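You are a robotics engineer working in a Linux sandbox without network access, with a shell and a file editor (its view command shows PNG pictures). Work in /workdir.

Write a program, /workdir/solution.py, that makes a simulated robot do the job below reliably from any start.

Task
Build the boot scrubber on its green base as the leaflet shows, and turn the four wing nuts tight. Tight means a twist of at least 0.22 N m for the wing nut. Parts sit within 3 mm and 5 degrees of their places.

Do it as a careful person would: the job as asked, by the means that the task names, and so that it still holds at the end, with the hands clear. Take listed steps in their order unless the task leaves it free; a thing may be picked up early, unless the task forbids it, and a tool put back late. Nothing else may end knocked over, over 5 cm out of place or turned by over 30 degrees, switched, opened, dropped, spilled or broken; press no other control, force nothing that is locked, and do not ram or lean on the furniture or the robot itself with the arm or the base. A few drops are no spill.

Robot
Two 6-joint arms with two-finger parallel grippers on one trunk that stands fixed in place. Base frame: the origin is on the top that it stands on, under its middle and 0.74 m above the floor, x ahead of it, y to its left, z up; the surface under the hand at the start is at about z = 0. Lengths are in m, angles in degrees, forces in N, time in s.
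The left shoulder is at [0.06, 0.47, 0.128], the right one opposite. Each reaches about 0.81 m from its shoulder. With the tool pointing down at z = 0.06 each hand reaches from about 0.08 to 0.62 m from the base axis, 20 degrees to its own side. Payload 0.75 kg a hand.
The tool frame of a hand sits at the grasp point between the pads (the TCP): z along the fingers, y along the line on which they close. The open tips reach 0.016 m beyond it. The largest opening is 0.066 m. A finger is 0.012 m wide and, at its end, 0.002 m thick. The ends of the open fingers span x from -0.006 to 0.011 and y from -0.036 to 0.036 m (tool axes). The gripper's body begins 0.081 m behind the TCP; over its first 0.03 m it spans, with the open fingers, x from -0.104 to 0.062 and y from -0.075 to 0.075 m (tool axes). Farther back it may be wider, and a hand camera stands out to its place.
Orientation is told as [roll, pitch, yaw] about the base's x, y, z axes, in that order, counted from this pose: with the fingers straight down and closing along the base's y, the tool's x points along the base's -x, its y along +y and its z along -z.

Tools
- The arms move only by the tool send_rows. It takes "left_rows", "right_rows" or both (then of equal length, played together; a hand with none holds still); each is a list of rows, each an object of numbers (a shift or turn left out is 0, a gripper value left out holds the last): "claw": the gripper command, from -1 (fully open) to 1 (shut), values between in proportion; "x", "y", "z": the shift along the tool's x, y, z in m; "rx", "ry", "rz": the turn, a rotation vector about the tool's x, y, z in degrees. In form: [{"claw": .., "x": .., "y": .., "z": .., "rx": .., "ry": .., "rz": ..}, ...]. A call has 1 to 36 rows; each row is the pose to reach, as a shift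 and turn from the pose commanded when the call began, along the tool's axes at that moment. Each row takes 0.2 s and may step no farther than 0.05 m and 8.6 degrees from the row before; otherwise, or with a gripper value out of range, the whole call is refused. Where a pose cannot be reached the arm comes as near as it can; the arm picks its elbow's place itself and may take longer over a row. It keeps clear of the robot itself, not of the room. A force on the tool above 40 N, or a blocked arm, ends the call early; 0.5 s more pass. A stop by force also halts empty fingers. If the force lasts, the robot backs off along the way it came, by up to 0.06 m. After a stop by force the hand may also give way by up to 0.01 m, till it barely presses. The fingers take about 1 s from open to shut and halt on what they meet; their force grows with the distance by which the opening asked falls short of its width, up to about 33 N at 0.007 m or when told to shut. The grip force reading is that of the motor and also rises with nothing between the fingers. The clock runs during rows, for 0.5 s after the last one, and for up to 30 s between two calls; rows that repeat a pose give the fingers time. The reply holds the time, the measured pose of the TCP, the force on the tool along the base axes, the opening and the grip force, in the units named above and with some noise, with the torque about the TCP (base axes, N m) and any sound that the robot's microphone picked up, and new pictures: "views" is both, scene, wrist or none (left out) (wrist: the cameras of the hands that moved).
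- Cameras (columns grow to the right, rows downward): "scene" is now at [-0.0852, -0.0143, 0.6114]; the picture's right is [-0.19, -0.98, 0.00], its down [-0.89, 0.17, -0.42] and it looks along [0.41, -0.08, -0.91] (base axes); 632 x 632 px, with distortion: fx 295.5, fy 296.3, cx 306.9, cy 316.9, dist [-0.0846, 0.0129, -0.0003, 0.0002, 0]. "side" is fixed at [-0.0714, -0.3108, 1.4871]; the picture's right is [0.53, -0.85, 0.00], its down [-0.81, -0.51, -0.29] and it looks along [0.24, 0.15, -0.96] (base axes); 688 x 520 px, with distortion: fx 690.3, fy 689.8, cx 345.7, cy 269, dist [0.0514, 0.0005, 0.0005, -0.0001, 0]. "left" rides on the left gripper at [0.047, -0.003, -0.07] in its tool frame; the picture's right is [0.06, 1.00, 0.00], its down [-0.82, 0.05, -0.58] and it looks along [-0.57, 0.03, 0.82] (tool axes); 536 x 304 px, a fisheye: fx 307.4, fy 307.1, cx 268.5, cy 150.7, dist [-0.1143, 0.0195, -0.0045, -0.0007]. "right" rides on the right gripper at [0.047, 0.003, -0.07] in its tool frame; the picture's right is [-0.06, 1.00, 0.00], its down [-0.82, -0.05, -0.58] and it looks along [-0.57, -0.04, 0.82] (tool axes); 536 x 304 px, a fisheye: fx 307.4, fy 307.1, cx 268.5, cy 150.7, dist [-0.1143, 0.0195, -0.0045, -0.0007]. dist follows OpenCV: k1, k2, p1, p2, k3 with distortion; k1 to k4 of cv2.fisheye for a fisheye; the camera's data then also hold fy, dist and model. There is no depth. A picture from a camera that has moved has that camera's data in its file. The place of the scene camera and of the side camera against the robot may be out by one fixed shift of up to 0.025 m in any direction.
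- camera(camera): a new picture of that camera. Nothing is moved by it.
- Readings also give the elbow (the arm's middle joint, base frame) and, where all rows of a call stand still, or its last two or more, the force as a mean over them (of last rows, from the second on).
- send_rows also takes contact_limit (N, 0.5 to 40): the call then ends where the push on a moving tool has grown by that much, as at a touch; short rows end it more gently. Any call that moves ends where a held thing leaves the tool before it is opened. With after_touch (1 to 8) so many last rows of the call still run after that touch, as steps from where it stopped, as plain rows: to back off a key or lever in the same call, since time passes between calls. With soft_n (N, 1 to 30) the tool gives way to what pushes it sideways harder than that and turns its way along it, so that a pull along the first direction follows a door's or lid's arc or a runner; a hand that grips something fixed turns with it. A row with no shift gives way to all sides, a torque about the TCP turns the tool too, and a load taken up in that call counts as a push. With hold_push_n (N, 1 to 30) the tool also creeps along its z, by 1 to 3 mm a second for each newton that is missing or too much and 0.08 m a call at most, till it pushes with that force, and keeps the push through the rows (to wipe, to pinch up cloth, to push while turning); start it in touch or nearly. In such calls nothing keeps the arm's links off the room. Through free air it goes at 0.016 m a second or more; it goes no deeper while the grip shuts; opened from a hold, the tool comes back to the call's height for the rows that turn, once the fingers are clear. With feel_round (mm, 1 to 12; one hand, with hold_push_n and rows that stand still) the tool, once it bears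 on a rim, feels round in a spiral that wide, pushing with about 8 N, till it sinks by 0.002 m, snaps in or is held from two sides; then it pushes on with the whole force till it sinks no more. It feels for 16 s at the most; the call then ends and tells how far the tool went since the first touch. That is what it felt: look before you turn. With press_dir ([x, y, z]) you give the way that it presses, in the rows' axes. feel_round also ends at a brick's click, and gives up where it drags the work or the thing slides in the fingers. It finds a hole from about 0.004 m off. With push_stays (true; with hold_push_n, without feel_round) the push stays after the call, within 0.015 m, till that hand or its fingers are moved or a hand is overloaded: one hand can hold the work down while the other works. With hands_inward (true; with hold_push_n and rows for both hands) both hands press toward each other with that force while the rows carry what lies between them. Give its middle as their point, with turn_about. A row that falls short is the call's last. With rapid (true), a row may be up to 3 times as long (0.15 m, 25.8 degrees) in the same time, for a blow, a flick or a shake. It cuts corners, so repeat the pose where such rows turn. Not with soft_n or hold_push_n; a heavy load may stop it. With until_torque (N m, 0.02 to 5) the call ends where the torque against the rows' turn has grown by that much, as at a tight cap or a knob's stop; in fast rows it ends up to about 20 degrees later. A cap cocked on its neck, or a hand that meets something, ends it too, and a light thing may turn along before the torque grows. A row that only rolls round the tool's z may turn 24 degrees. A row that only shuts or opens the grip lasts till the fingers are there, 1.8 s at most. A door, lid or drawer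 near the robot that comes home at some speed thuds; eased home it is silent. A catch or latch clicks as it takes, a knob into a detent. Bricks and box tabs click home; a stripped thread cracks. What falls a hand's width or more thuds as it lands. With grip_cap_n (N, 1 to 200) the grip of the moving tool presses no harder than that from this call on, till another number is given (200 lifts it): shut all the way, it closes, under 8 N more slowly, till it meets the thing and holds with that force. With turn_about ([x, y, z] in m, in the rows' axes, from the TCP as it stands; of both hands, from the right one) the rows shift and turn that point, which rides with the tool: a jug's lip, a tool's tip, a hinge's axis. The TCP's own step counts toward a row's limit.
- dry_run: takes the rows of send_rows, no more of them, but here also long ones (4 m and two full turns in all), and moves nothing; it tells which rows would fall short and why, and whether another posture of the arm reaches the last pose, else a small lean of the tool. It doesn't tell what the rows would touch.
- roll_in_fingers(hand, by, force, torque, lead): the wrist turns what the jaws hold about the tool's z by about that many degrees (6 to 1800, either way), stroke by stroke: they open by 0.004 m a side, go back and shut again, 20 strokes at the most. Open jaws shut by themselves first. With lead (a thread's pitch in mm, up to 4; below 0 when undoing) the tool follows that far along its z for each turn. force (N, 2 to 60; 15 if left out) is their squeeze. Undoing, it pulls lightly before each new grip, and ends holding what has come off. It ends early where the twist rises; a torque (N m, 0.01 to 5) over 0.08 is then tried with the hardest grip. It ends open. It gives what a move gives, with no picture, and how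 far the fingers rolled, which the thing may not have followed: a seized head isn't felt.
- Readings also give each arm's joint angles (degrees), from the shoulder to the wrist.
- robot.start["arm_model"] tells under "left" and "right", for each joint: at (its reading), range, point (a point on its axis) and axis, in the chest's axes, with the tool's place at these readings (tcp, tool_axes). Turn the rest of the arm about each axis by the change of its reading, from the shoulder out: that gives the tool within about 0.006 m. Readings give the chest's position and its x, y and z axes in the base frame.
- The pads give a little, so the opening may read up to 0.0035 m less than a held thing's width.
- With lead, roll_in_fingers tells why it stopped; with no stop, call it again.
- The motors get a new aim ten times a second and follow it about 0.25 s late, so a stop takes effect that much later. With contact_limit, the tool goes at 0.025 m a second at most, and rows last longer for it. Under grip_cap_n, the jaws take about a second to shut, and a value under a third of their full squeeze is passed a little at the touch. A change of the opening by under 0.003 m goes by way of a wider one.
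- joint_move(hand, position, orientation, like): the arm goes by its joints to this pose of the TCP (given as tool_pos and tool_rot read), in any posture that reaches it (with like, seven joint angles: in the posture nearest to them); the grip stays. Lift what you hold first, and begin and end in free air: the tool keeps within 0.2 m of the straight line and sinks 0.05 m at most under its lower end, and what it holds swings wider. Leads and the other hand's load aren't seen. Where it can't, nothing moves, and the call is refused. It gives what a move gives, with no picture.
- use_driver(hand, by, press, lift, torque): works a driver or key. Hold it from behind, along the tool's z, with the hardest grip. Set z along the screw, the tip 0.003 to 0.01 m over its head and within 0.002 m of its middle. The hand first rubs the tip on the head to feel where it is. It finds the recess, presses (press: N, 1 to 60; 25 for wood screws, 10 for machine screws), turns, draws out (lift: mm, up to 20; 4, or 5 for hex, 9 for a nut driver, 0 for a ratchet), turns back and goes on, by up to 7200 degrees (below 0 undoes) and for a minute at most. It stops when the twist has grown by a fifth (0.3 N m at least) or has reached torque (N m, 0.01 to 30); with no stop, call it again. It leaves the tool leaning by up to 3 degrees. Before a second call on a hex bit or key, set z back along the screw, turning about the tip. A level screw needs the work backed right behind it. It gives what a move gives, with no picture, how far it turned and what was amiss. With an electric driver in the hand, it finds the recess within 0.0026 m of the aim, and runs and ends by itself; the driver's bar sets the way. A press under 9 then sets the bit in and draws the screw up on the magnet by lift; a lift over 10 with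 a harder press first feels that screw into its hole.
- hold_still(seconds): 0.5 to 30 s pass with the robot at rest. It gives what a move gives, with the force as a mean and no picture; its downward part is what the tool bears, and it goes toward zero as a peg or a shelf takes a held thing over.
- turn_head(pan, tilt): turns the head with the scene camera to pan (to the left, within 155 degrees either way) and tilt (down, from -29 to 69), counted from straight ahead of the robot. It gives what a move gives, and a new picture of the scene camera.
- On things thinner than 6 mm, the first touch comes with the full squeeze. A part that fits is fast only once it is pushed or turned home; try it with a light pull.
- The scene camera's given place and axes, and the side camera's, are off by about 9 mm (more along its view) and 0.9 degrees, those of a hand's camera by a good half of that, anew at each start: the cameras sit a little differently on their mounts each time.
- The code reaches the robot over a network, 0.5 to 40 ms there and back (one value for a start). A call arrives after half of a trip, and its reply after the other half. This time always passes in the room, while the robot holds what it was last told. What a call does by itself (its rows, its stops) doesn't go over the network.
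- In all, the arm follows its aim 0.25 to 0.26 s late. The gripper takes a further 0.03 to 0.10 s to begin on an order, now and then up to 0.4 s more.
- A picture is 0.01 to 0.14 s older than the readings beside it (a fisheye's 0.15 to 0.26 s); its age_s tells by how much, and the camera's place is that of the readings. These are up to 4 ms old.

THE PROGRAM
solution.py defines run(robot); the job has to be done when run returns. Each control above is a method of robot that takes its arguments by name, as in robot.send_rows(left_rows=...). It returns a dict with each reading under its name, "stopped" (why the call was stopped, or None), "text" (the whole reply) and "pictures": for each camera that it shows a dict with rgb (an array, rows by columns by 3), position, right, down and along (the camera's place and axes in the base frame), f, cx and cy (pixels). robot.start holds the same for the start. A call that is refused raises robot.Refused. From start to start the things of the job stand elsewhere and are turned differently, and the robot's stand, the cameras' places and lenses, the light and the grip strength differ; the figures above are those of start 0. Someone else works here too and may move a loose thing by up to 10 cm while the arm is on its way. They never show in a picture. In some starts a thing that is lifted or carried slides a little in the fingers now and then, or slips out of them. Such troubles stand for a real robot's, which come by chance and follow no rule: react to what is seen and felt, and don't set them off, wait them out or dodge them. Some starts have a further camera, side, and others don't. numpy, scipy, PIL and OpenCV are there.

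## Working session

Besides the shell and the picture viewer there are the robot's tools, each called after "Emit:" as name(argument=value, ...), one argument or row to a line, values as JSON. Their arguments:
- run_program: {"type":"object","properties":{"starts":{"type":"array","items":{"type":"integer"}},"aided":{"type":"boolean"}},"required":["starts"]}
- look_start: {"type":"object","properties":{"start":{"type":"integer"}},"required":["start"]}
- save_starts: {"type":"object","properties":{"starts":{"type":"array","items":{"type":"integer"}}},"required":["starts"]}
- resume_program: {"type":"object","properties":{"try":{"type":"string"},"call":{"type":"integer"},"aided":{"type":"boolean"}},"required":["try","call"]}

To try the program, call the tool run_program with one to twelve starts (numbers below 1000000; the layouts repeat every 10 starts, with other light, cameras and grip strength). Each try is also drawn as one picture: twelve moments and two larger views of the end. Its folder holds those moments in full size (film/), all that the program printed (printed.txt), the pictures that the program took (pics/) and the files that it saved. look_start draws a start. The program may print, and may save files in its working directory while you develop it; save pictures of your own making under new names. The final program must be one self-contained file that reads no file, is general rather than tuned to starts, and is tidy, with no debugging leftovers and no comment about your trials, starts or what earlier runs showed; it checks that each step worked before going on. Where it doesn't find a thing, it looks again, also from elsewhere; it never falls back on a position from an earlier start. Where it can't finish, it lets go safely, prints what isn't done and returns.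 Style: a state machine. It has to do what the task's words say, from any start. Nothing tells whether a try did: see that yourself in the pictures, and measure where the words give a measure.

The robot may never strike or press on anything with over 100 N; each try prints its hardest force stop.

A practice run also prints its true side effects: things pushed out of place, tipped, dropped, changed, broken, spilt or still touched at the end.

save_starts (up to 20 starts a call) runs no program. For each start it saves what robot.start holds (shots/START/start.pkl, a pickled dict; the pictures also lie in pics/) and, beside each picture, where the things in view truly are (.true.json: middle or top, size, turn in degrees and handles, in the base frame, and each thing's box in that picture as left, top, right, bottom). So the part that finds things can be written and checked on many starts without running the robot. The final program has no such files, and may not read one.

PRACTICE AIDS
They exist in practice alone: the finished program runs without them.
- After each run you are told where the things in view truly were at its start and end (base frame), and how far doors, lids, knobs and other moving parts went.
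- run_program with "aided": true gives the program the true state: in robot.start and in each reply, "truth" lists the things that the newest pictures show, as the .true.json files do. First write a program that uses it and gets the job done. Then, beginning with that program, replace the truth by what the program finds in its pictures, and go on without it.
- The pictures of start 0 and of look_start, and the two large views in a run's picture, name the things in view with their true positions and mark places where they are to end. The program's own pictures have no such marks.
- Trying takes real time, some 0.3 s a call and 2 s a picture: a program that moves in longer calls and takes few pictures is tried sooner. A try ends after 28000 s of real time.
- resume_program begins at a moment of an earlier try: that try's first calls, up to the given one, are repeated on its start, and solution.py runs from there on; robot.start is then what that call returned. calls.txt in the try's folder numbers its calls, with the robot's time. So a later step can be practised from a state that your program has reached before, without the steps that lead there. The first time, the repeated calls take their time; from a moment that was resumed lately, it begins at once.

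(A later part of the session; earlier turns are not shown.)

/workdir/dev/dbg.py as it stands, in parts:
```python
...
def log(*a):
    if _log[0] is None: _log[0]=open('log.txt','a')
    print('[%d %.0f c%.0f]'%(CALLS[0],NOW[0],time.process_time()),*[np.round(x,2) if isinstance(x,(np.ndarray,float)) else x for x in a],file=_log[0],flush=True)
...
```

Emit:
run_program(
  starts=[60,61,62,63,64,65,66,67,68,69],
)

```text
start 60: the program ran to its end; ended at 3207 s after 1410 calls; force stops 0; side effects: none; picture: runs/024_start60/film.png
truly, at the start (base frame, m): black sole brush middle [0.486, -0.126, 0.023], turned 177.0 degrees; red sole brush middle [0.396, 0.086, 0.023], turned -38.0 degrees; red sole brush middle [0.234, 0.274, 0.023], turned -96.0 degrees; black sole brush middle [0.109, 0.128, 0.023], turned -109.0 degrees; scraper bar middle [0.256, 0.362, 0.016], turned 6.0 degrees; yellow side brush middle [0.295, -0.352, 0.02], turned -97.0 degrees; cover strip middle [0.222, -0.554, 0.018], turned -91.0 degrees; scraper bar middle [0.512, 0.106, 0.016], turned -90.0 degrees; yellow side brush middle [0.292, -0.454, 0.02], turned -85.0 degrees; cover strip middle [0.221, -0.612, 0.018], turned -91.0 degrees; spacer tube middle [0.577, -0.102, 0.018], turned -14.0 degrees; spacer tube middle [0.473, -0.248, 0.018], turned -33.0 degrees; spacer tube middle [0.394, -0.607, 0.018], turned 157.0 degrees; spacer tube middle [0.416, -0.373, 0.018], turned -97.0 degrees; wing nut middle [0.274, -0.673, 0.01], turned 61.0 degrees; wing nut middle [0.44, -0.166, 0.01], turned 98.0 degrees
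truly, at the end (base frame, m): black sole brush middle [0.312, -0.081, 0.032], turned -90.0 degrees; red sole brush middle [0.313, -0.173, 0.032], turned -90.0 degrees; red sole brush middle [0.313, -0.127, 0.032], turned 90.0 degrees; black sole brush middle [0.313, -0.22, 0.032], turned 90.0 degrees; scraper bar middle [0.245, -0.151, 0.041], turned -90.0 degrees; yellow side brush middle [0.312, -0.249, 0.084], turned 90.0 degrees; cover strip middle [0.312, -0.263, 0.108], turned -90.0 degrees; scraper bar middle [0.38, -0.15, 0.041], turned 90.0 degrees; yellow side brush middle [0.312, -0.054, 0.084], turned -90.0 degrees; cover strip middle [0.312, -0.039, 0.108], turned 90.0 degrees; spacer tube middle [0.38, -0.039, 0.047], turned -19.0 degrees; spacer tube middle [0.381, -0.263, 0.047], turned -35.0 degrees; spacer tube middle [0.244, -0.039, 0.047], turned -120.0 degrees; spacer tube middle [0.245, -0.263, 0.047], turned -84.0 degrees; wing nut middle [0.245, -0.263, 0.122], turned -21.0 degrees; wing nut middle [0.244, -0.039, 0.122], turned 9.0 degrees
setback in bring: dropped on purpose
setback in bring: dropped on purpose
setback in grasp: the fingers did not get down
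setback in grasp: the black sole brush has slipped out
setback in grasp: the side brush has slipped out
setback in bring: dropped on purpose
setback in bring: dropped on purpose
setback in verify: the wing nut is not seen in its seat
the boot scrubber is built and its wing nuts are tight
t 3207 calls 1410

start 61: the program ran to its end; ended at 999 s after 476 calls; force stops 0; side effects: none; picture: runs/024_start61/film.png
truly, at the start (base frame, m): black sole brush middle [0.148, 0.286, 0.023], turned 95.0 degrees; red sole brush middle [0.165, 0.352, 0.023], turned -83.0 degrees; red sole brush middle [0.53, 0.387, 0.023], turned -26.0 degrees; black sole brush middle [0.3, 0.488, 0.023], turned 154.0 degrees; scraper bar middle [0.394, 0.448, 0.016], turned -92.0 degrees; yellow side brush middle [0.211, -0.095, 0.02], turned -83.0 degrees; cover strip middle [0.281, -0.276, 0.018], turned -94.0 degrees; scraper bar middle [0.446, 0.361, 0.016], turned -90.0 degrees; yellow side brush middle [0.178, -0.195, 0.02], turned -87.0 degrees; cover strip middle [0.277, -0.334, 0.018], turned -94.0 degrees; spacer tube middle [0.53, 0.131, 0.018], turned -151.0 degrees; spacer tube middle [0.393, -0.042, 0.018], turned 160.0 degrees; spacer tube middle [0.444, -0.161, 0.018], turned -4.0 degrees; spacer tube middle [0.433, -0.435, 0.018], turned 7.0 degrees; wing nut middle [0.405, 0.2, 0.01], turned 149.0 degrees; wing nut middle [0.442, 0.072, 0.01], turned -124.0 degrees
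truly, at the end (base frame, m): black sole brush middle [0.265, 0.17, 0.032], turned 90.0 degrees; red sole brush middle [0.265, 0.077, 0.032], turned -90.0 degrees; red sole brush middle [0.265, 0.124, 0.032], turned -90.0 degrees; black sole brush middle [0.265, 0.03, 0.032], turned 90.0 degrees; scraper bar middle [0.333, 0.1, 0.041], turned 90.0 degrees; yellow side brush middle [0.281, -0.11, 0.02], turned -80.0 degrees; cover strip middle [0.281, -0.276, 0.018], turned -94.0 degrees; scraper bar middle [0.197, 0.1, 0.041], turned -90.0 degrees; yellow side brush middle [0.178, -0.195, 0.02], turned -87.0 degrees; cover strip middle [0.277, -0.334, 0.018], turned -94.0 degrees; spacer tube middle [0.332, 0.212, 0.047], turned 152.0 degrees; spacer tube middle [0.232, -0.03, 0.019], turned -115.0 degrees; spacer tube middle [0.333, -0.012, 0.047], turned 36.0 degrees; spacer tube middle [0.197, -0.012, 0.047], turned 93.0 degrees; wing nut middle [0.405, 0.2, 0.01], turned 149.0 degrees; wing nut middle [0.442, 0.072, 0.01], turned -124.0 degrees
setback in bring: dropped on purpose
setback in bring: dropped on purpose
setback in grasp: the side brush has been moved
setback in lay_down: no clear way for the left arm
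setback in lay_down: no clear way for the left arm
setback in lay_down: no clear way for the left arm
setback in lay_down: no clear way for the left arm
setback in lay_down: no clear way for the left arm
setback in lay_down: no clear way for the left arm
setback in lay_down: no clear way for the left arm
setback in lay_down: no clear way for the left arm
not done: 1 x spacer tube, 2 x side brush, 2 x cover strip, 4 x wing nut
t 999 calls 476

start 62: the program ran to its end; ended at 2451 s after 862 calls; force stops 0; side effects: none; picture: runs/024_start62/film.png
truly, at the start (base frame, m): black sole brush middle [0.303, 0.144, 0.023], turned -98.0 degrees; red sole brush middle [0.293, 0.226, 0.023], turned -108.0 degrees; red sole brush middle [0.301, 0.322, 0.023], turned 85.0 degrees; black sole brush middle [0.688, 0.127, 0.023], turned -32.0 degrees; scraper bar middle [0.409, 0.429, 0.016], turned 160.0 degrees; yellow side brush middle [0.278, -0.247, 0.02], turned -100.0 degrees; cover strip middle [0.284, -0.45, 0.018], turned -84.0 degrees; scraper bar middle [0.476, 0.212, 0.016], turned -73.0 degrees; yellow side brush middle [0.305, -0.344, 0.02], turned -90.0 degrees; cover strip middle [0.29, -0.508, 0.018], turned -84.0 degrees; spacer tube middle [0.513, -0.173, 0.018], turned 136.0 degrees; spacer tube middle [0.423, -0.311, 0.018], turned 72.0 degrees; spacer tube middle [0.389, -0.57, 0.018], turned 145.0 degrees; spacer tube middle [0.471, -0.42, 0.018], turned -47.0 degrees; wing nut middle [0.476, -0.349, 0.01], turned -19.0 degrees; wing nut middle [0.42, -0.472, 0.01], turned 36.0 degrees
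truly, at the end (base frame, m): black sole brush middle [0.314, 0.02, 0.032], turned -90.0 degrees; red sole brush middle [0.315, -0.027, 0.032], turned -90.0 degrees; red sole brush middle [0.316, -0.072, 0.032], turned 90.0 degrees; black sole brush middle [0.688, 0.127, 0.023], turned -32.0 degrees; scraper bar middle [0.409, 0.429, 0.016], turned 160.0 degrees; yellow side brush middle [0.278, -0.247, 0.02], turned -100.0 degrees; cover strip middle [0.284, -0.45, 0.018], turned -84.0 degrees; scraper bar middle [0.476, 0.212, 0.016], turned -73.0 degrees; yellow side brush middle [0.305, -0.344, 0.02], turned -90.0 degrees; cover strip middle [0.29, -0.508, 0.018], turned -84.0 degrees; spacer tube middle [0.513, -0.173, 0.018], turned 136.0 degrees; spacer tube middle [0.423, -0.311, 0.018], turned 72.0 degrees; spacer tube middle [0.389, -0.57, 0.018], turned 145.0 degrees; spacer tube middle [0.471, -0.42, 0.018], turned -47.0 degrees; wing nut middle [0.476, -0.349, 0.01], turned -19.0 degrees; wing nut middle [0.42, -0.472, 0.01], turned 36.0 degrees
setback in bring: dropped on purpose
setback in bring: dropped on purpose
setback in search: no black sole brush is found that can be taken
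setback in search: no black sole brush is found that can be taken
setback in search: no black sole brush is found that can be taken
setback in search: no black sole brush is found that can be taken
setback in search: no black sole brush is found that can be taken
setback in search: no black sole brush is found that can be taken
setback in search: no black sole brush is found that can be taken
setback in search: no black sole brush is found that can be taken
setback in search: no black sole brush is found that can be taken
not done: 1 x black sole brush, 2 x scraper bar, 4 x spacer tube, 2 x side brush, 2 x cover strip, 4 x wing nut
t 2451 calls 862

start 63: the program ran to its end; ended at 4832 s after 1805 calls; force stops 2, the hardest at 58 N; side effects: none; picture: runs/024_start63/film.png
truly, at the start (base frame, m): black sole brush middle [0.261, 0.346, 0.023], turned -88.0 degrees; red sole brush middle [0.553, 0.172, 0.023], turned 53.0 degrees; red sole brush middle [0.284, 0.593, 0.023], turned 51.0 degrees; black sole brush middle [0.268, 0.452, 0.023], turned -72.0 degrees; scraper bar middle [0.427, 0.481, 0.016], turned -93.0 degrees; yellow side brush middle [0.333, -0.06, 0.02], turned -90.0 degrees; cover strip middle [0.184, -0.235, 0.018], turned -79.0 degrees; scraper bar middle [0.572, 0.393, 0.016], turned -128.0 degrees; yellow side brush middle [0.31, -0.15, 0.02], turned -87.0 degrees; cover strip middle [0.196, -0.292, 0.018], turned -79.0 degrees; spacer tube middle [0.506, 0.023, 0.018], turned -90.0 degrees; spacer tube middle [0.513, -0.163, 0.018], turned -108.0 degrees; spacer tube middle [0.368, -0.269, 0.018], turned 147.0 degrees; spacer tube middle [0.385, -0.337, 0.018], turned 119.0 degrees; wing nut middle [0.505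, -0.069, 0.01], turned 110.0 degrees; wing nut middle [0.382, -0.215, 0.01], turned 0.0 degrees
truly, at the end (base frame, m): black sole brush middle [0.464, 0.273, 0.032], turned -108.0 degrees; red sole brush middle [0.435, 0.185, 0.032], turned 72.0 degrees; red sole brush middle [0.45, 0.229, 0.032], turned 72.0 degrees; black sole brush middle [0.421, 0.142, 0.032], turned -108.0 degrees; scraper bar middle [0.379, 0.228, 0.041], turned -108.0 degrees; yellow side brush middle [0.413, 0.115, 0.084], turned 72.0 degrees; cover strip middle [0.478, 0.313, 0.109], turned 72.0 degrees; scraper bar middle [0.507, 0.186, 0.041], turned 72.0 degrees; yellow side brush middle [0.474, 0.3, 0.084], turned -108.0 degrees; cover strip middle [0.412, 0.052, 0.1], turned -63.0 degrees; spacer tube middle [0.542, 0.293, 0.047], turned -76.0 degrees; spacer tube middle [0.413, 0.335, 0.047], turned -17.0 degrees; spacer tube middle [0.344, 0.122, 0.047], turned 153.0 degrees; spacer tube middle [0.473, 0.08, 0.047], turned -158.0 degrees; wing nut middle [0.413, 0.335, 0.122], turned -129.0 degrees; wing nut middle [0.344, 0.122, 0.122], turned 174.0 degrees
setback in bring: dropped on purpose
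setback in bring: dropped on purpose
setback in bring: dropped on purpose
setback in bring: dropped on purpose
setback in verify: the wing nut is not seen in its seat
setback in align: the base is not where it was
setback in review: the base is lost
setback in review: the base is lost
setback in search: no wing nut is found that can be taken
setback in search: no wing nut is found that can be taken
setback in search: no wing nut is found that can be taken
setback in grasp: the wing nut has been moved
setback in search: no wing nut is found that can be taken
setback in insert: the wing nut has slipped out
not done: 1 x wing nut
t 4832 calls 1805

start 64: the program ran to its end; ended at 2748 s after 1407 calls; force stops 0; side effects: none; picture: runs/024_start64/film.png
truly, at the start (base frame, m): black sole brush middle [0.104, 0.138, 0.023], turned 119.0 degrees; red sole brush middle [0.225, 0.322, 0.023], turned -89.0 degrees; red sole brush middle [0.272, 0.457, 0.023], turned 84.0 degrees; black sole brush middle [0.279, 0.392, 0.023], turned -92.0 degrees; scraper bar middle [0.434, 0.372, 0.016], turned -85.0 degrees; yellow side brush middle [0.265, -0.132, 0.02], turned -90.0 degrees; cover strip middle [0.335, -0.323, 0.018], turned -91.0 degrees; scraper bar middle [0.619, 0.281, 0.016], turned 135.0 degrees; yellow side brush middle [0.271, -0.233, 0.02], turned -103.0 degrees; cover strip middle [0.334, -0.381, 0.018], turned -91.0 degrees; spacer tube middle [0.471, 0.144, 0.018], turned 128.0 degrees; spacer tube middle [0.578, 0.055, 0.018], turned 95.0 degrees; spacer tube middle [0.494, -0.173, 0.018], turned 62.0 degrees; spacer tube middle [0.48, -0.354, 0.018], turned -64.0 degrees; wing nut middle [0.576, 0.134, 0.01], turned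 7.0 degrees; wing nut middle [0.465, -0.007, 0.01], turned 90.0 degrees
truly, at the end (base frame, m): black sole brush middle [0.316, 0.118, 0.032], turned -90.0 degrees; red sole brush middle [0.315, 0.072, 0.032], turned -90.0 degrees; red sole brush middle [0.316, 0.028, 0.032], turned -90.0 degrees; black sole brush middle [0.316, -0.02, 0.032], turned -90.0 degrees; scraper bar middle [0.247, 0.049, 0.041], turned -90.0 degrees; yellow side brush middle [0.265, -0.132, 0.02], turned -90.0 degrees; cover strip middle [0.335, -0.323, 0.018], turned -91.0 degrees; scraper bar middle [0.39, 0.05, 0.134], turned 90.0 degrees; yellow side brush middle [0.271, -0.233, 0.02], turned -103.0 degrees; cover strip middle [0.334, -0.381, 0.018], turned -91.0 degrees; spacer tube middle [0.471, 0.144, 0.018], turned 128.0 degrees; spacer tube middle [0.578, 0.055, 0.018], turned 95.0 degrees; spacer tube middle [0.494, -0.173, 0.018], turned 62.0 degrees; spacer tube middle [0.48, -0.354, 0.018], turned -64.0 degrees; wing nut middle [0.576, 0.134, 0.01], turned 7.0 degrees; wing nut middle [0.465, -0.007, 0.01], turned 90.0 degrees
setback in align: the red sole brush is not seen in the fingers
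setback in bring: dropped on purpose
setback in bring: dropped on purpose
setback in grasp: the scraper bar has been moved
setback in align: the scraper bar has slid too far in the fingers
setback in align: the scraper bar does not go on
setback in align: the scraper bar does not go on
setback in align: the scraper bar does not go on
setback in align: the scraper bar does not go on
setback in align: the scraper bar does not go on
setback in align: the scraper bar does not go on
setback in align: the scraper bar does not go on
not done: 1 x scraper bar, 4 x spacer tube, 2 x side brush, 2 x cover strip, 4 x wing nut
t 2748 calls 1407

start 65: the program ran to its end; ended at 2688 s after 1061 calls; force stops 0; side effects: none; picture: runs/024_start65/film.png
truly, at the start (base frame, m): black sole brush middle [0.151, 0.228, 0.023], turned -98.0 degrees; red sole brush middle [0.247, 0.297, 0.023], turned 97.0 degrees; red sole brush middle [0.348, 0.502, 0.023], turned -42.0 degrees; black sole brush middle [0.222, 0.379, 0.023], turned -75.0 degrees; scraper bar middle [0.458, 0.348, 0.016], turned -93.0 degrees; yellow side brush middle [0.299, -0.148, 0.02], turned -92.0 degrees; cover strip middle [0.176, -0.249, 0.018], turned -73.0 degrees; scraper bar middle [0.55, 0.357, 0.016], turned 79.0 degrees; yellow side brush middle [0.387, -0.252, 0.02], turned -86.0 degrees; cover strip middle [0.192, -0.305, 0.018], turned -73.0 degrees; spacer tube middle [0.481, 0.067, 0.018], turned -49.0 degrees; spacer tube middle [0.586, 0.081, 0.018], turned -92.0 degrees; spacer tube middle [0.504, -0.082, 0.018], turned -160.0 degrees; spacer tube middle [0.531, 0.022, 0.018], turned 39.0 degrees; wing nut middle [0.463, -0.076, 0.01], turned -92.0 degrees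; wing nut middle [0.47, 0.122, 0.01], turned 93.0 degrees
truly, at the end (base frame, m): black sole brush middle [0.316, 0.119, 0.032], turned -90.0 degrees; red sole brush middle [0.315, 0.073, 0.032], turned 90.0 degrees; red sole brush middle [0.315, 0.028, 0.032], turned -90.0 degrees; black sole brush middle [0.315, -0.019, 0.032], turned -90.0 degrees; scraper bar middle [0.247, 0.05, 0.041], turned -90.0 degrees; yellow side brush middle [0.315, -0.047, 0.084], turned 90.0 degrees; cover strip middle [0.316, -0.061, 0.108], turned -90.0 degrees; scraper bar middle [0.383, 0.05, 0.041], turned 90.0 degrees; yellow side brush middle [0.316, 0.148, 0.084], turned -90.0 degrees; cover strip middle [0.32, -0.22, 0.014], turned -99.0 degrees; spacer tube middle [0.383, 0.162, 0.047], turned -128.0 degrees; spacer tube middle [0.383, -0.061, 0.047], turned -168.0 degrees; spacer tube middle [0.247, -0.062, 0.047], turned -124.0 degrees; spacer tube middle [0.247, 0.163, 0.047], turned 9.0 degrees; wing nut middle [0.463, -0.076, 0.01], turned -92.0 degrees; wing nut middle [0.47, 0.122, 0.01], turned 93.0 degrees
setback in bring: dropped on purpose
setback in bring: dropped on purpose
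setback in grasp: the spacer tube has been moved
setback in bring: dropped on purpose
setback in bring: dropped on purpose
setback in search: no cover strip is found that can be taken
setback in grasp: the cover strip has been moved
setback in grasp: the cover strip has been moved
setback in grasp: the cover strip has been moved
setback in search: no cover strip is found that can be taken
setback in grasp: the cover strip has been moved
setback in grasp: the cover strip has been moved
setback in grasp: the cover strip has been moved
setback in search: no cover strip is found that can be taken
not done: 1 x cover strip, 4 x wing nut
t 2688 calls 1061

start 66: the program ran to its end; ended at 1504 s after 659 calls; force stops 0; side effects: none; picture: runs/024_start66/film.png
truly, at the start (base frame, m): black sole brush middle [0.37, 0.341, 0.023], turned 83.0 degrees; red sole brush middle [0.381, 0.41, 0.023], turned -92.0 degrees; red sole brush middle [0.242, 0.615, 0.023], turned -123.0 degrees; black sole brush middle [0.394, 0.492, 0.023], turned -101.0 degrees; scraper bar middle [0.618, 0.249, 0.016], turned 1.0 degrees; yellow side brush middle [0.299, -0.05, 0.02], turned -85.0 degrees; cover strip middle [0.302, -0.229, 0.018], turned -88.0 degrees; scraper bar middle [0.571, 0.447, 0.016], turned 105.0 degrees; yellow side brush middle [0.34, -0.139, 0.02], turned -91.0 degrees; cover strip middle [0.304, -0.287, 0.018], turned -88.0 degrees; spacer tube middle [0.519, -0.141, 0.018], turned -98.0 degrees; spacer tube middle [0.421, -0.236, 0.018], turned 126.0 degrees; spacer tube middle [0.456, -0.028, 0.018], turned -111.0 degrees; spacer tube middle [0.451, -0.319, 0.018], turned -135.0 degrees; wing nut middle [0.375, -0.366, 0.01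], turned -128.0 degrees; wing nut middle [0.489, -0.244, 0.01], turned -45.0 degrees
truly, at the end (base frame, m): black sole brush middle [0.315, 0.22, 0.032], turned 90.0 degrees; red sole brush middle [0.315, 0.127, 0.032], turned -90.0 degrees; red sole brush middle [0.315, 0.173, 0.032], turned -90.0 degrees; black sole brush middle [0.315, 0.081, 0.032], turned -90.0 degrees; scraper bar middle [0.247, 0.15, 0.041], turned -90.0 degrees; yellow side brush middle [0.22, -0.04, 0.02], turned 107.0 degrees; cover strip middle [0.302, -0.229, 0.018], turned -88.0 degrees; scraper bar middle [0.383, 0.15, 0.041], turned 90.0 degrees; yellow side brush middle [0.34, -0.139, 0.02], turned -91.0 degrees; cover strip middle [0.304, -0.287, 0.018], turned -88.0 degrees; spacer tube middle [0.247, 0.262, 0.047], turned 11.0 degrees; spacer tube middle [0.383, 0.262, 0.047], turned -131.0 degrees; spacer tube middle [0.247, 0.038, 0.047], turned -81.0 degrees; spacer tube middle [0.383, 0.038, 0.047], turned -178.0 degrees; wing nut middle [0.375, -0.366, 0.01], turned -128.0 degrees; wing nut middle [0.489, -0.244, 0.01], turned -45.0 degrees
setback in grasp: the fingers did not get down
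setback in bring: dropped on purpose
setback in bring: dropped on purpose
setback in bring: no clear way for the left arm
setback in lay_down: no clear way for the left arm
setback in lay_down: no clear way for the left arm
setback in lay_down: no clear way for the left arm
setback in lay_down: no clear way for the left arm
setback in lay_down: no clear way for the left arm
setback in lay_down: no clear way for the left arm
setback in lay_down: no clear way for the left arm
not done: 2 x side brush, 2 x cover strip, 4 x wing nut
t 1504 calls 659

start 67: the program ran to its end; ended at 1465 s after 629 calls; force stops 0; side effects: none; picture: runs/024_start67/film.png
truly, at the start (base frame, m): black sole brush middle [0.443, 0.384, 0.023], turned 177.0 degrees; red sole brush middle [0.563, 0.312, 0.023], turned 169.0 degrees; red sole brush middle [0.322, 0.497, 0.023], turned -97.0 degrees; black sole brush middle [0.307, 0.317, 0.023], turned -84.0 degrees; scraper bar middle [0.221, 0.598, 0.016], turned 18.0 degrees; yellow side brush middle [0.32, -0.085, 0.02], turned -92.0 degrees; cover strip middle [0.28, -0.302, 0.018], turned -114.0 degrees; scraper bar middle [0.493, 0.456, 0.016], turned 91.0 degrees; yellow side brush middle [0.263, -0.181, 0.02], turned -97.0 degrees; cover strip middle [0.256, -0.354, 0.018], turned -114.0 degrees; spacer tube middle [0.472, -0.1, 0.018], turned -44.0 degrees; spacer tube middle [0.415, -0.313, 0.018], turned 75.0 degrees; spacer tube middle [0.566, 0.12, 0.018], turned 169.0 degrees; spacer tube middle [0.477, -0.371, 0.018], turned 164.0 degrees; wing nut middle [0.489, 0.174, 0.01], turned -100.0 degrees; wing nut middle [0.389, -0.177, 0.01], turned 146.0 degrees
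truly, at the end (base frame, m): black sole brush middle [0.315, 0.169, 0.032], turned -90.0 degrees; red sole brush middle [0.316, 0.077, 0.032], turned -90.0 degrees; red sole brush middle [0.315, 0.123, 0.032], turned -90.0 degrees; black sole brush middle [0.316, 0.03, 0.032], turned -90.0 degrees; scraper bar middle [0.383, 0.1, 0.041], turned 90.0 degrees; yellow side brush middle [0.295, -0.085, 0.02], turned -93.0 degrees; cover strip middle [0.28, -0.302, 0.018], turned -114.0 degrees; scraper bar middle [0.247, 0.099, 0.041], turned -90.0 degrees; yellow side brush middle [0.263, -0.181, 0.02], turned -97.0 degrees; cover strip middle [0.256, -0.354, 0.018], turned -114.0 degrees; spacer tube middle [0.383, -0.012, 0.047], turned -10.0 degrees; spacer tube middle [0.247, -0.012, 0.047], turned 132.0 degrees; spacer tube middle [0.247, 0.212, 0.047], turned 142.0 degrees; spacer tube middle [0.384, 0.212, 0.047], turned -83.0 degrees; wing nut middle [0.489, 0.174, 0.01], turned -100.0 degrees; wing nut middle [0.389, -0.177, 0.01], turned 146.0 degrees
setback in grasp: the scraper bar has been moved
setback in bring: dropped on purpose
setback in bring: dropped on purpose
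setback in lay_down: no clear way for the left arm
setback in lay_down: no clear way for the left arm
setback in lay_down: no clear way for the left arm
setback in lay_down: no clear way for the left arm
setback in lay_down: no clear way for the left arm
setback in lay_down: no clear way for the left arm
setback in lay_down: no clear way for the left arm
setback in lay_down: no clear way for the left arm
setback in lay_down: no clear way for the left arm
not done: 2 x side brush, 2 x cover strip, 4 x wing nut
t 1465 calls 629

start 68: the program ran to its end; ended at 1491 s after 599 calls; force stops 0; side effects: none; picture: runs/024_start68/film.png
truly, at the start (base frame, m): black sole brush middle [0.238, 0.037, 0.023], turned -74.0 degrees; red sole brush middle [0.422, 0.221, 0.023], turned 1.0 degrees; red sole brush middle [0.101, 0.263, 0.023], turned 133.0 degrees; black sole brush middle [0.289, 0.186, 0.023], turned -91.0 degrees; scraper bar middle [0.489, 0.11, 0.016], turned -100.0 degrees; yellow side brush middle [0.264, -0.351, 0.02], turned -81.0 degrees; cover strip middle [0.305, -0.526, 0.018], turned -90.0 degrees; scraper bar middle [0.583, 0.052, 0.016], turned -99.0 degrees; yellow side brush middle [0.31, -0.453, 0.02], turned -95.0 degrees; cover strip middle [0.305, -0.584, 0.018], turned -90.0 degrees; spacer tube middle [0.454, -0.49, 0.018], turned -96.0 degrees; spacer tube middle [0.473, -0.353, 0.018], turned -6.0 degrees; spacer tube middle [0.423, -0.322, 0.018], turned -29.0 degrees; spacer tube middle [0.169, -0.577, 0.018], turned 129.0 degrees; wing nut middle [0.439, -0.444, 0.01], turned 176.0 degrees; wing nut middle [0.526, -0.114, 0.01], turned 38.0 degrees
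truly, at the end (base frame, m): black sole brush middle [0.315, -0.22, 0.032], turned -90.0 degrees; red sole brush middle [0.315, -0.173, 0.032], turned -90.0 degrees; red sole brush middle [0.315, -0.127, 0.032], turned 90.0 degrees; black sole brush middle [0.315, -0.081, 0.032], turned -90.0 degrees; scraper bar middle [0.247, -0.151, 0.041], turned -90.0 degrees; yellow side brush middle [0.264, -0.351, 0.02], turned -81.0 degrees; cover strip middle [0.305, -0.526, 0.018], turned -90.0 degrees; scraper bar middle [0.376, -0.058, 0.042], turned 157.0 degrees; yellow side brush middle [0.31, -0.453, 0.02], turned -95.0 degrees; cover strip middle [0.305, -0.584, 0.018], turned -90.0 degrees; spacer tube middle [0.454, -0.49, 0.018], turned -96.0 degrees; spacer tube middle [0.473, -0.353, 0.018], turned -6.0 degrees; spacer tube middle [0.423, -0.322, 0.018], turned -29.0 degrees; spacer tube middle [0.169, -0.577, 0.018], turned 129.0 degrees; wing nut middle [0.439, -0.444, 0.01], turned 176.0 degrees; wing nut middle [0.526, -0.114, 0.01], turned 38.0 degrees
setback in bring: dropped on purpose
setback in grasp: the fingers did not get down
setback in bring: dropped on purpose
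setback in grasp: the scraper bar has been moved
setback in grasp: the scraper bar has been moved
setback in grasp: the scraper bar has been moved
setback in grasp: the scraper bar has been moved
setback in grasp: the scraper bar has been moved
setback in grasp: the scraper bar has been moved
setback in grasp: the scraper bar has been moved
setback in grasp: the fingers did not get down
not done: 1 x scraper bar, 4 x spacer tube, 2 x side brush, 2 x cover strip, 4 x wing nut
t 1491 calls 599

start 69: the program ran to its end; ended at 3623 s after 1598 calls; force stops 0; side effects: none; picture: runs/024_start69/film.png
truly, at the start (base frame, m): black sole brush middle [0.333, 0.247, 0.023], turned -94.0 degrees; red sole brush middle [0.246, 0.317, 0.023], turned -88.0 degrees; red sole brush middle [0.282, 0.503, 0.023], turned 53.0 degrees; black sole brush middle [0.316, 0.406, 0.023], turned 94.0 degrees; scraper bar middle [0.46, 0.376, 0.016], turned -90.0 degrees; yellow side brush middle [0.341, -0.141, 0.02], turned 92.0 degrees; cover strip middle [0.301, -0.323, 0.018], turned -90.0 degrees; scraper bar middle [0.598, 0.319, 0.016], turned -98.0 degrees; yellow side brush middle [0.275, -0.241, 0.02], turned 82.0 degrees; cover strip middle [0.301, -0.381, 0.018], turned -90.0 degrees; spacer tube middle [0.588, 0.06, 0.018], turned 65.0 degrees; spacer tube middle [0.463, -0.069, 0.018], turned -168.0 degrees; spacer tube middle [0.257, -0.447, 0.018], turned 78.0 degrees; spacer tube middle [0.468, 0.015, 0.018], turned 57.0 degrees; wing nut middle [0.492, 0.108, 0.01], turned 45.0 degrees; wing nut middle [0.5, 0.059, 0.01], turned 168.0 degrees
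truly, at the end (base frame, m): black sole brush middle [0.314, 0.12, 0.032], turned -90.0 degrees; red sole brush middle [0.314, 0.074, 0.032], turned -89.0 degrees; red sole brush middle [0.315, 0.027, 0.032], turned 91.0 degrees; black sole brush middle [0.315, -0.019, 0.032], turned 91.0 degrees; scraper bar middle [0.246, 0.05, 0.041], turned -89.0 degrees; yellow side brush middle [0.315, -0.046, 0.084], turned 91.0 degrees; cover strip middle [0.314, 0.163, 0.108], turned 90.0 degrees; scraper bar middle [0.383, 0.051, 0.041], turned 91.0 degrees; yellow side brush middle [0.314, 0.149, 0.084], turned -90.0 degrees; cover strip middle [0.316, -0.062, 0.108], turned -89.0 degrees; spacer tube middle [0.245, 0.163, 0.047], turned 2.0 degrees; spacer tube middle [0.247, -0.062, 0.047], turned -112.0 degrees; spacer tube middle [0.384, -0.061, 0.047], turned 128.0 degrees; spacer tube middle [0.381, 0.164, 0.047], turned 114.0 degrees; wing nut middle [0.381, 0.163, 0.122], turned 58.0 degrees; wing nut middle [0.245, 0.162, 0.122], turned 22.0 degrees
setback in bring: dropped on purpose
setback in bring: dropped on purpose
setback in grasp: the spacer tube has been moved
setback in grasp: the side brush has been moved
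setback in bring: dropped on purpose
setback in bring: dropped on purpose
setback in align: the wing nut does not go on
the boot scrubber is built and its wing nuts are tight
t 3623 calls 1598
```

```bash
cd /workdir; cat > dev/lg.sh <<'E'
#!/bin/bash
# lg.sh run from to [filter-out regex]
awk -v a=$2 -v b=$3 '{c=substr($1,2)+0; if(c>=a&&c<=b) print}' /workdir/runs/$1/log.txt | grep -Ev "${4:-glide|   fit|torque|     open}" | cut -c1-${W:-170}
E
chmod +x dev/lg.sh; for r in 61 66 67; do echo "--- $r"; grep -E "SETBACK|DROP|TRACE" runs/024_start$r/log.txt | head -9 | cut -c1-150; done
```

```text
--- 61
[65 152 c11] DROP sole f 0.95 [269. 167. 128.] from base [  5.  67. 126.]
[67 154 c12] SETBACK bring Setback('dropped on purpose') 
[299 585 c30] DROP spacer f 0.95 [199. -13. 191.] from base [ -67. -110.  188.]
[301 587 c30] SETBACK bring Setback('dropped on purpose') 
[324 666 c36]   TRACE spacer tube True 4 [215. -26.  17.] up [-0.99 -0.11  0.05]
[446 905 c44] SETBACK grasp Setback('the side brush has been moved') 
[468 972 c46] SETBACK lay_down Setback('no clear way for the left arm') 
[468 972 c46] SETBACK lay_down Setback('no clear way for the left arm') 
[468 972 c46] SETBACK lay_down Setback('no clear way for the left arm') 
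--- 66
[300 637 c30] SETBACK grasp Setback('the fingers did not get down') 
[491 1053 c41] DROP spacer f 0.67 [305.   6. 152.] from base [ -10. -142.  149.]
[493 1056 c41] SETBACK bring Setback('dropped on purpose') 
[507 1095 c45]   TRACE spacer tube True 3 [251. -14.  11.] up [-0.97  0.22 -0.11]
[608 1344 c50] DROP side f 0.66 [165. -86. 251.] from base [-150. -234.  248.]
[610 1347 c50] SETBACK bring Setback('dropped on purpose') 
[630 1414 c56]   TRACE side brush True 4 [223. -56.  -2.] up [ 0.01 -0.01  1.  ]
[650 1473 c57] SETBACK bring Setback('no clear way for the left arm') 
[650 1473 c57] SETBACK lay_down Setback('no clear way for the left arm') 
--- 67
[249 532 c31]   TRACE scraper bar False 3 [321. 102.   3.] up [0. 0. 1.]
[274 603 c35]   TRACE scraper bar False 2 [604.  42.   0.] up [0. 0. 1.]
[301 686 c38] SETBACK grasp Setback('the scraper bar has been moved') 
[321 742 c43]   TRACE scraper bar False 2 [224. 601.   0.] up [-0. -0.  1.]
[339 782 c46] DROP bar f 0.04 [215. 664. 101.] from base [-103.  563.   98.]
[341 784 c46] SETBACK bring Setback('dropped on purpose') 
[351 821 c49]   TRACE scraper bar False 2 [221. 675.   0.] up [0. 0. 1.]
[537 1229 c62] DROP spacer f 0.94 [382. 195. 171.] from base [ 61.  93. 168.]
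[539 1232 c62] SETBACK bring Setback('dropped on purpose') 
```

```bash
cd /workdir; ls; wc -l src/*.py; cat dev/lg.sh; ls runs | tail -20
```

```text
dev
pics
runs
shots
solution.py
src
src_020
src_022
src_024
start0
v
    84 src/a_head.py
    51 src/b_kinematics.py
   121 src/c_solids.py
   275 src/d_vision.py
    64 src/e_parts.py
   204 src/f_search.py
   195 src/g_arm.py
   133 src/h_kinds.py
   211 src/i_bench.py
   347 src/j_cell.py
   167 src/k_plan.py
   596 src/m_job.py
  2448 total
#!/bin/bash
# lg.sh run from to [filter-out regex]
awk -v a=$2 -v b=$3 '{c=substr($1,2)+0; if(c>=a&&c<=b) print}' /workdir/runs/$1/log.txt | grep -Ev "${4:-glide|   fit|torque|     open}" | cut -c1-${W:-170}
022_start51
022_start52
022_start53
022_start54
022_start55
022_start56
022_start57
022_start58
022_start59
023_start58
024_start60
024_start61
024_start62
024_start63
024_start64
024_start65
024_start66
024_start67
024_start68
024_start69
```

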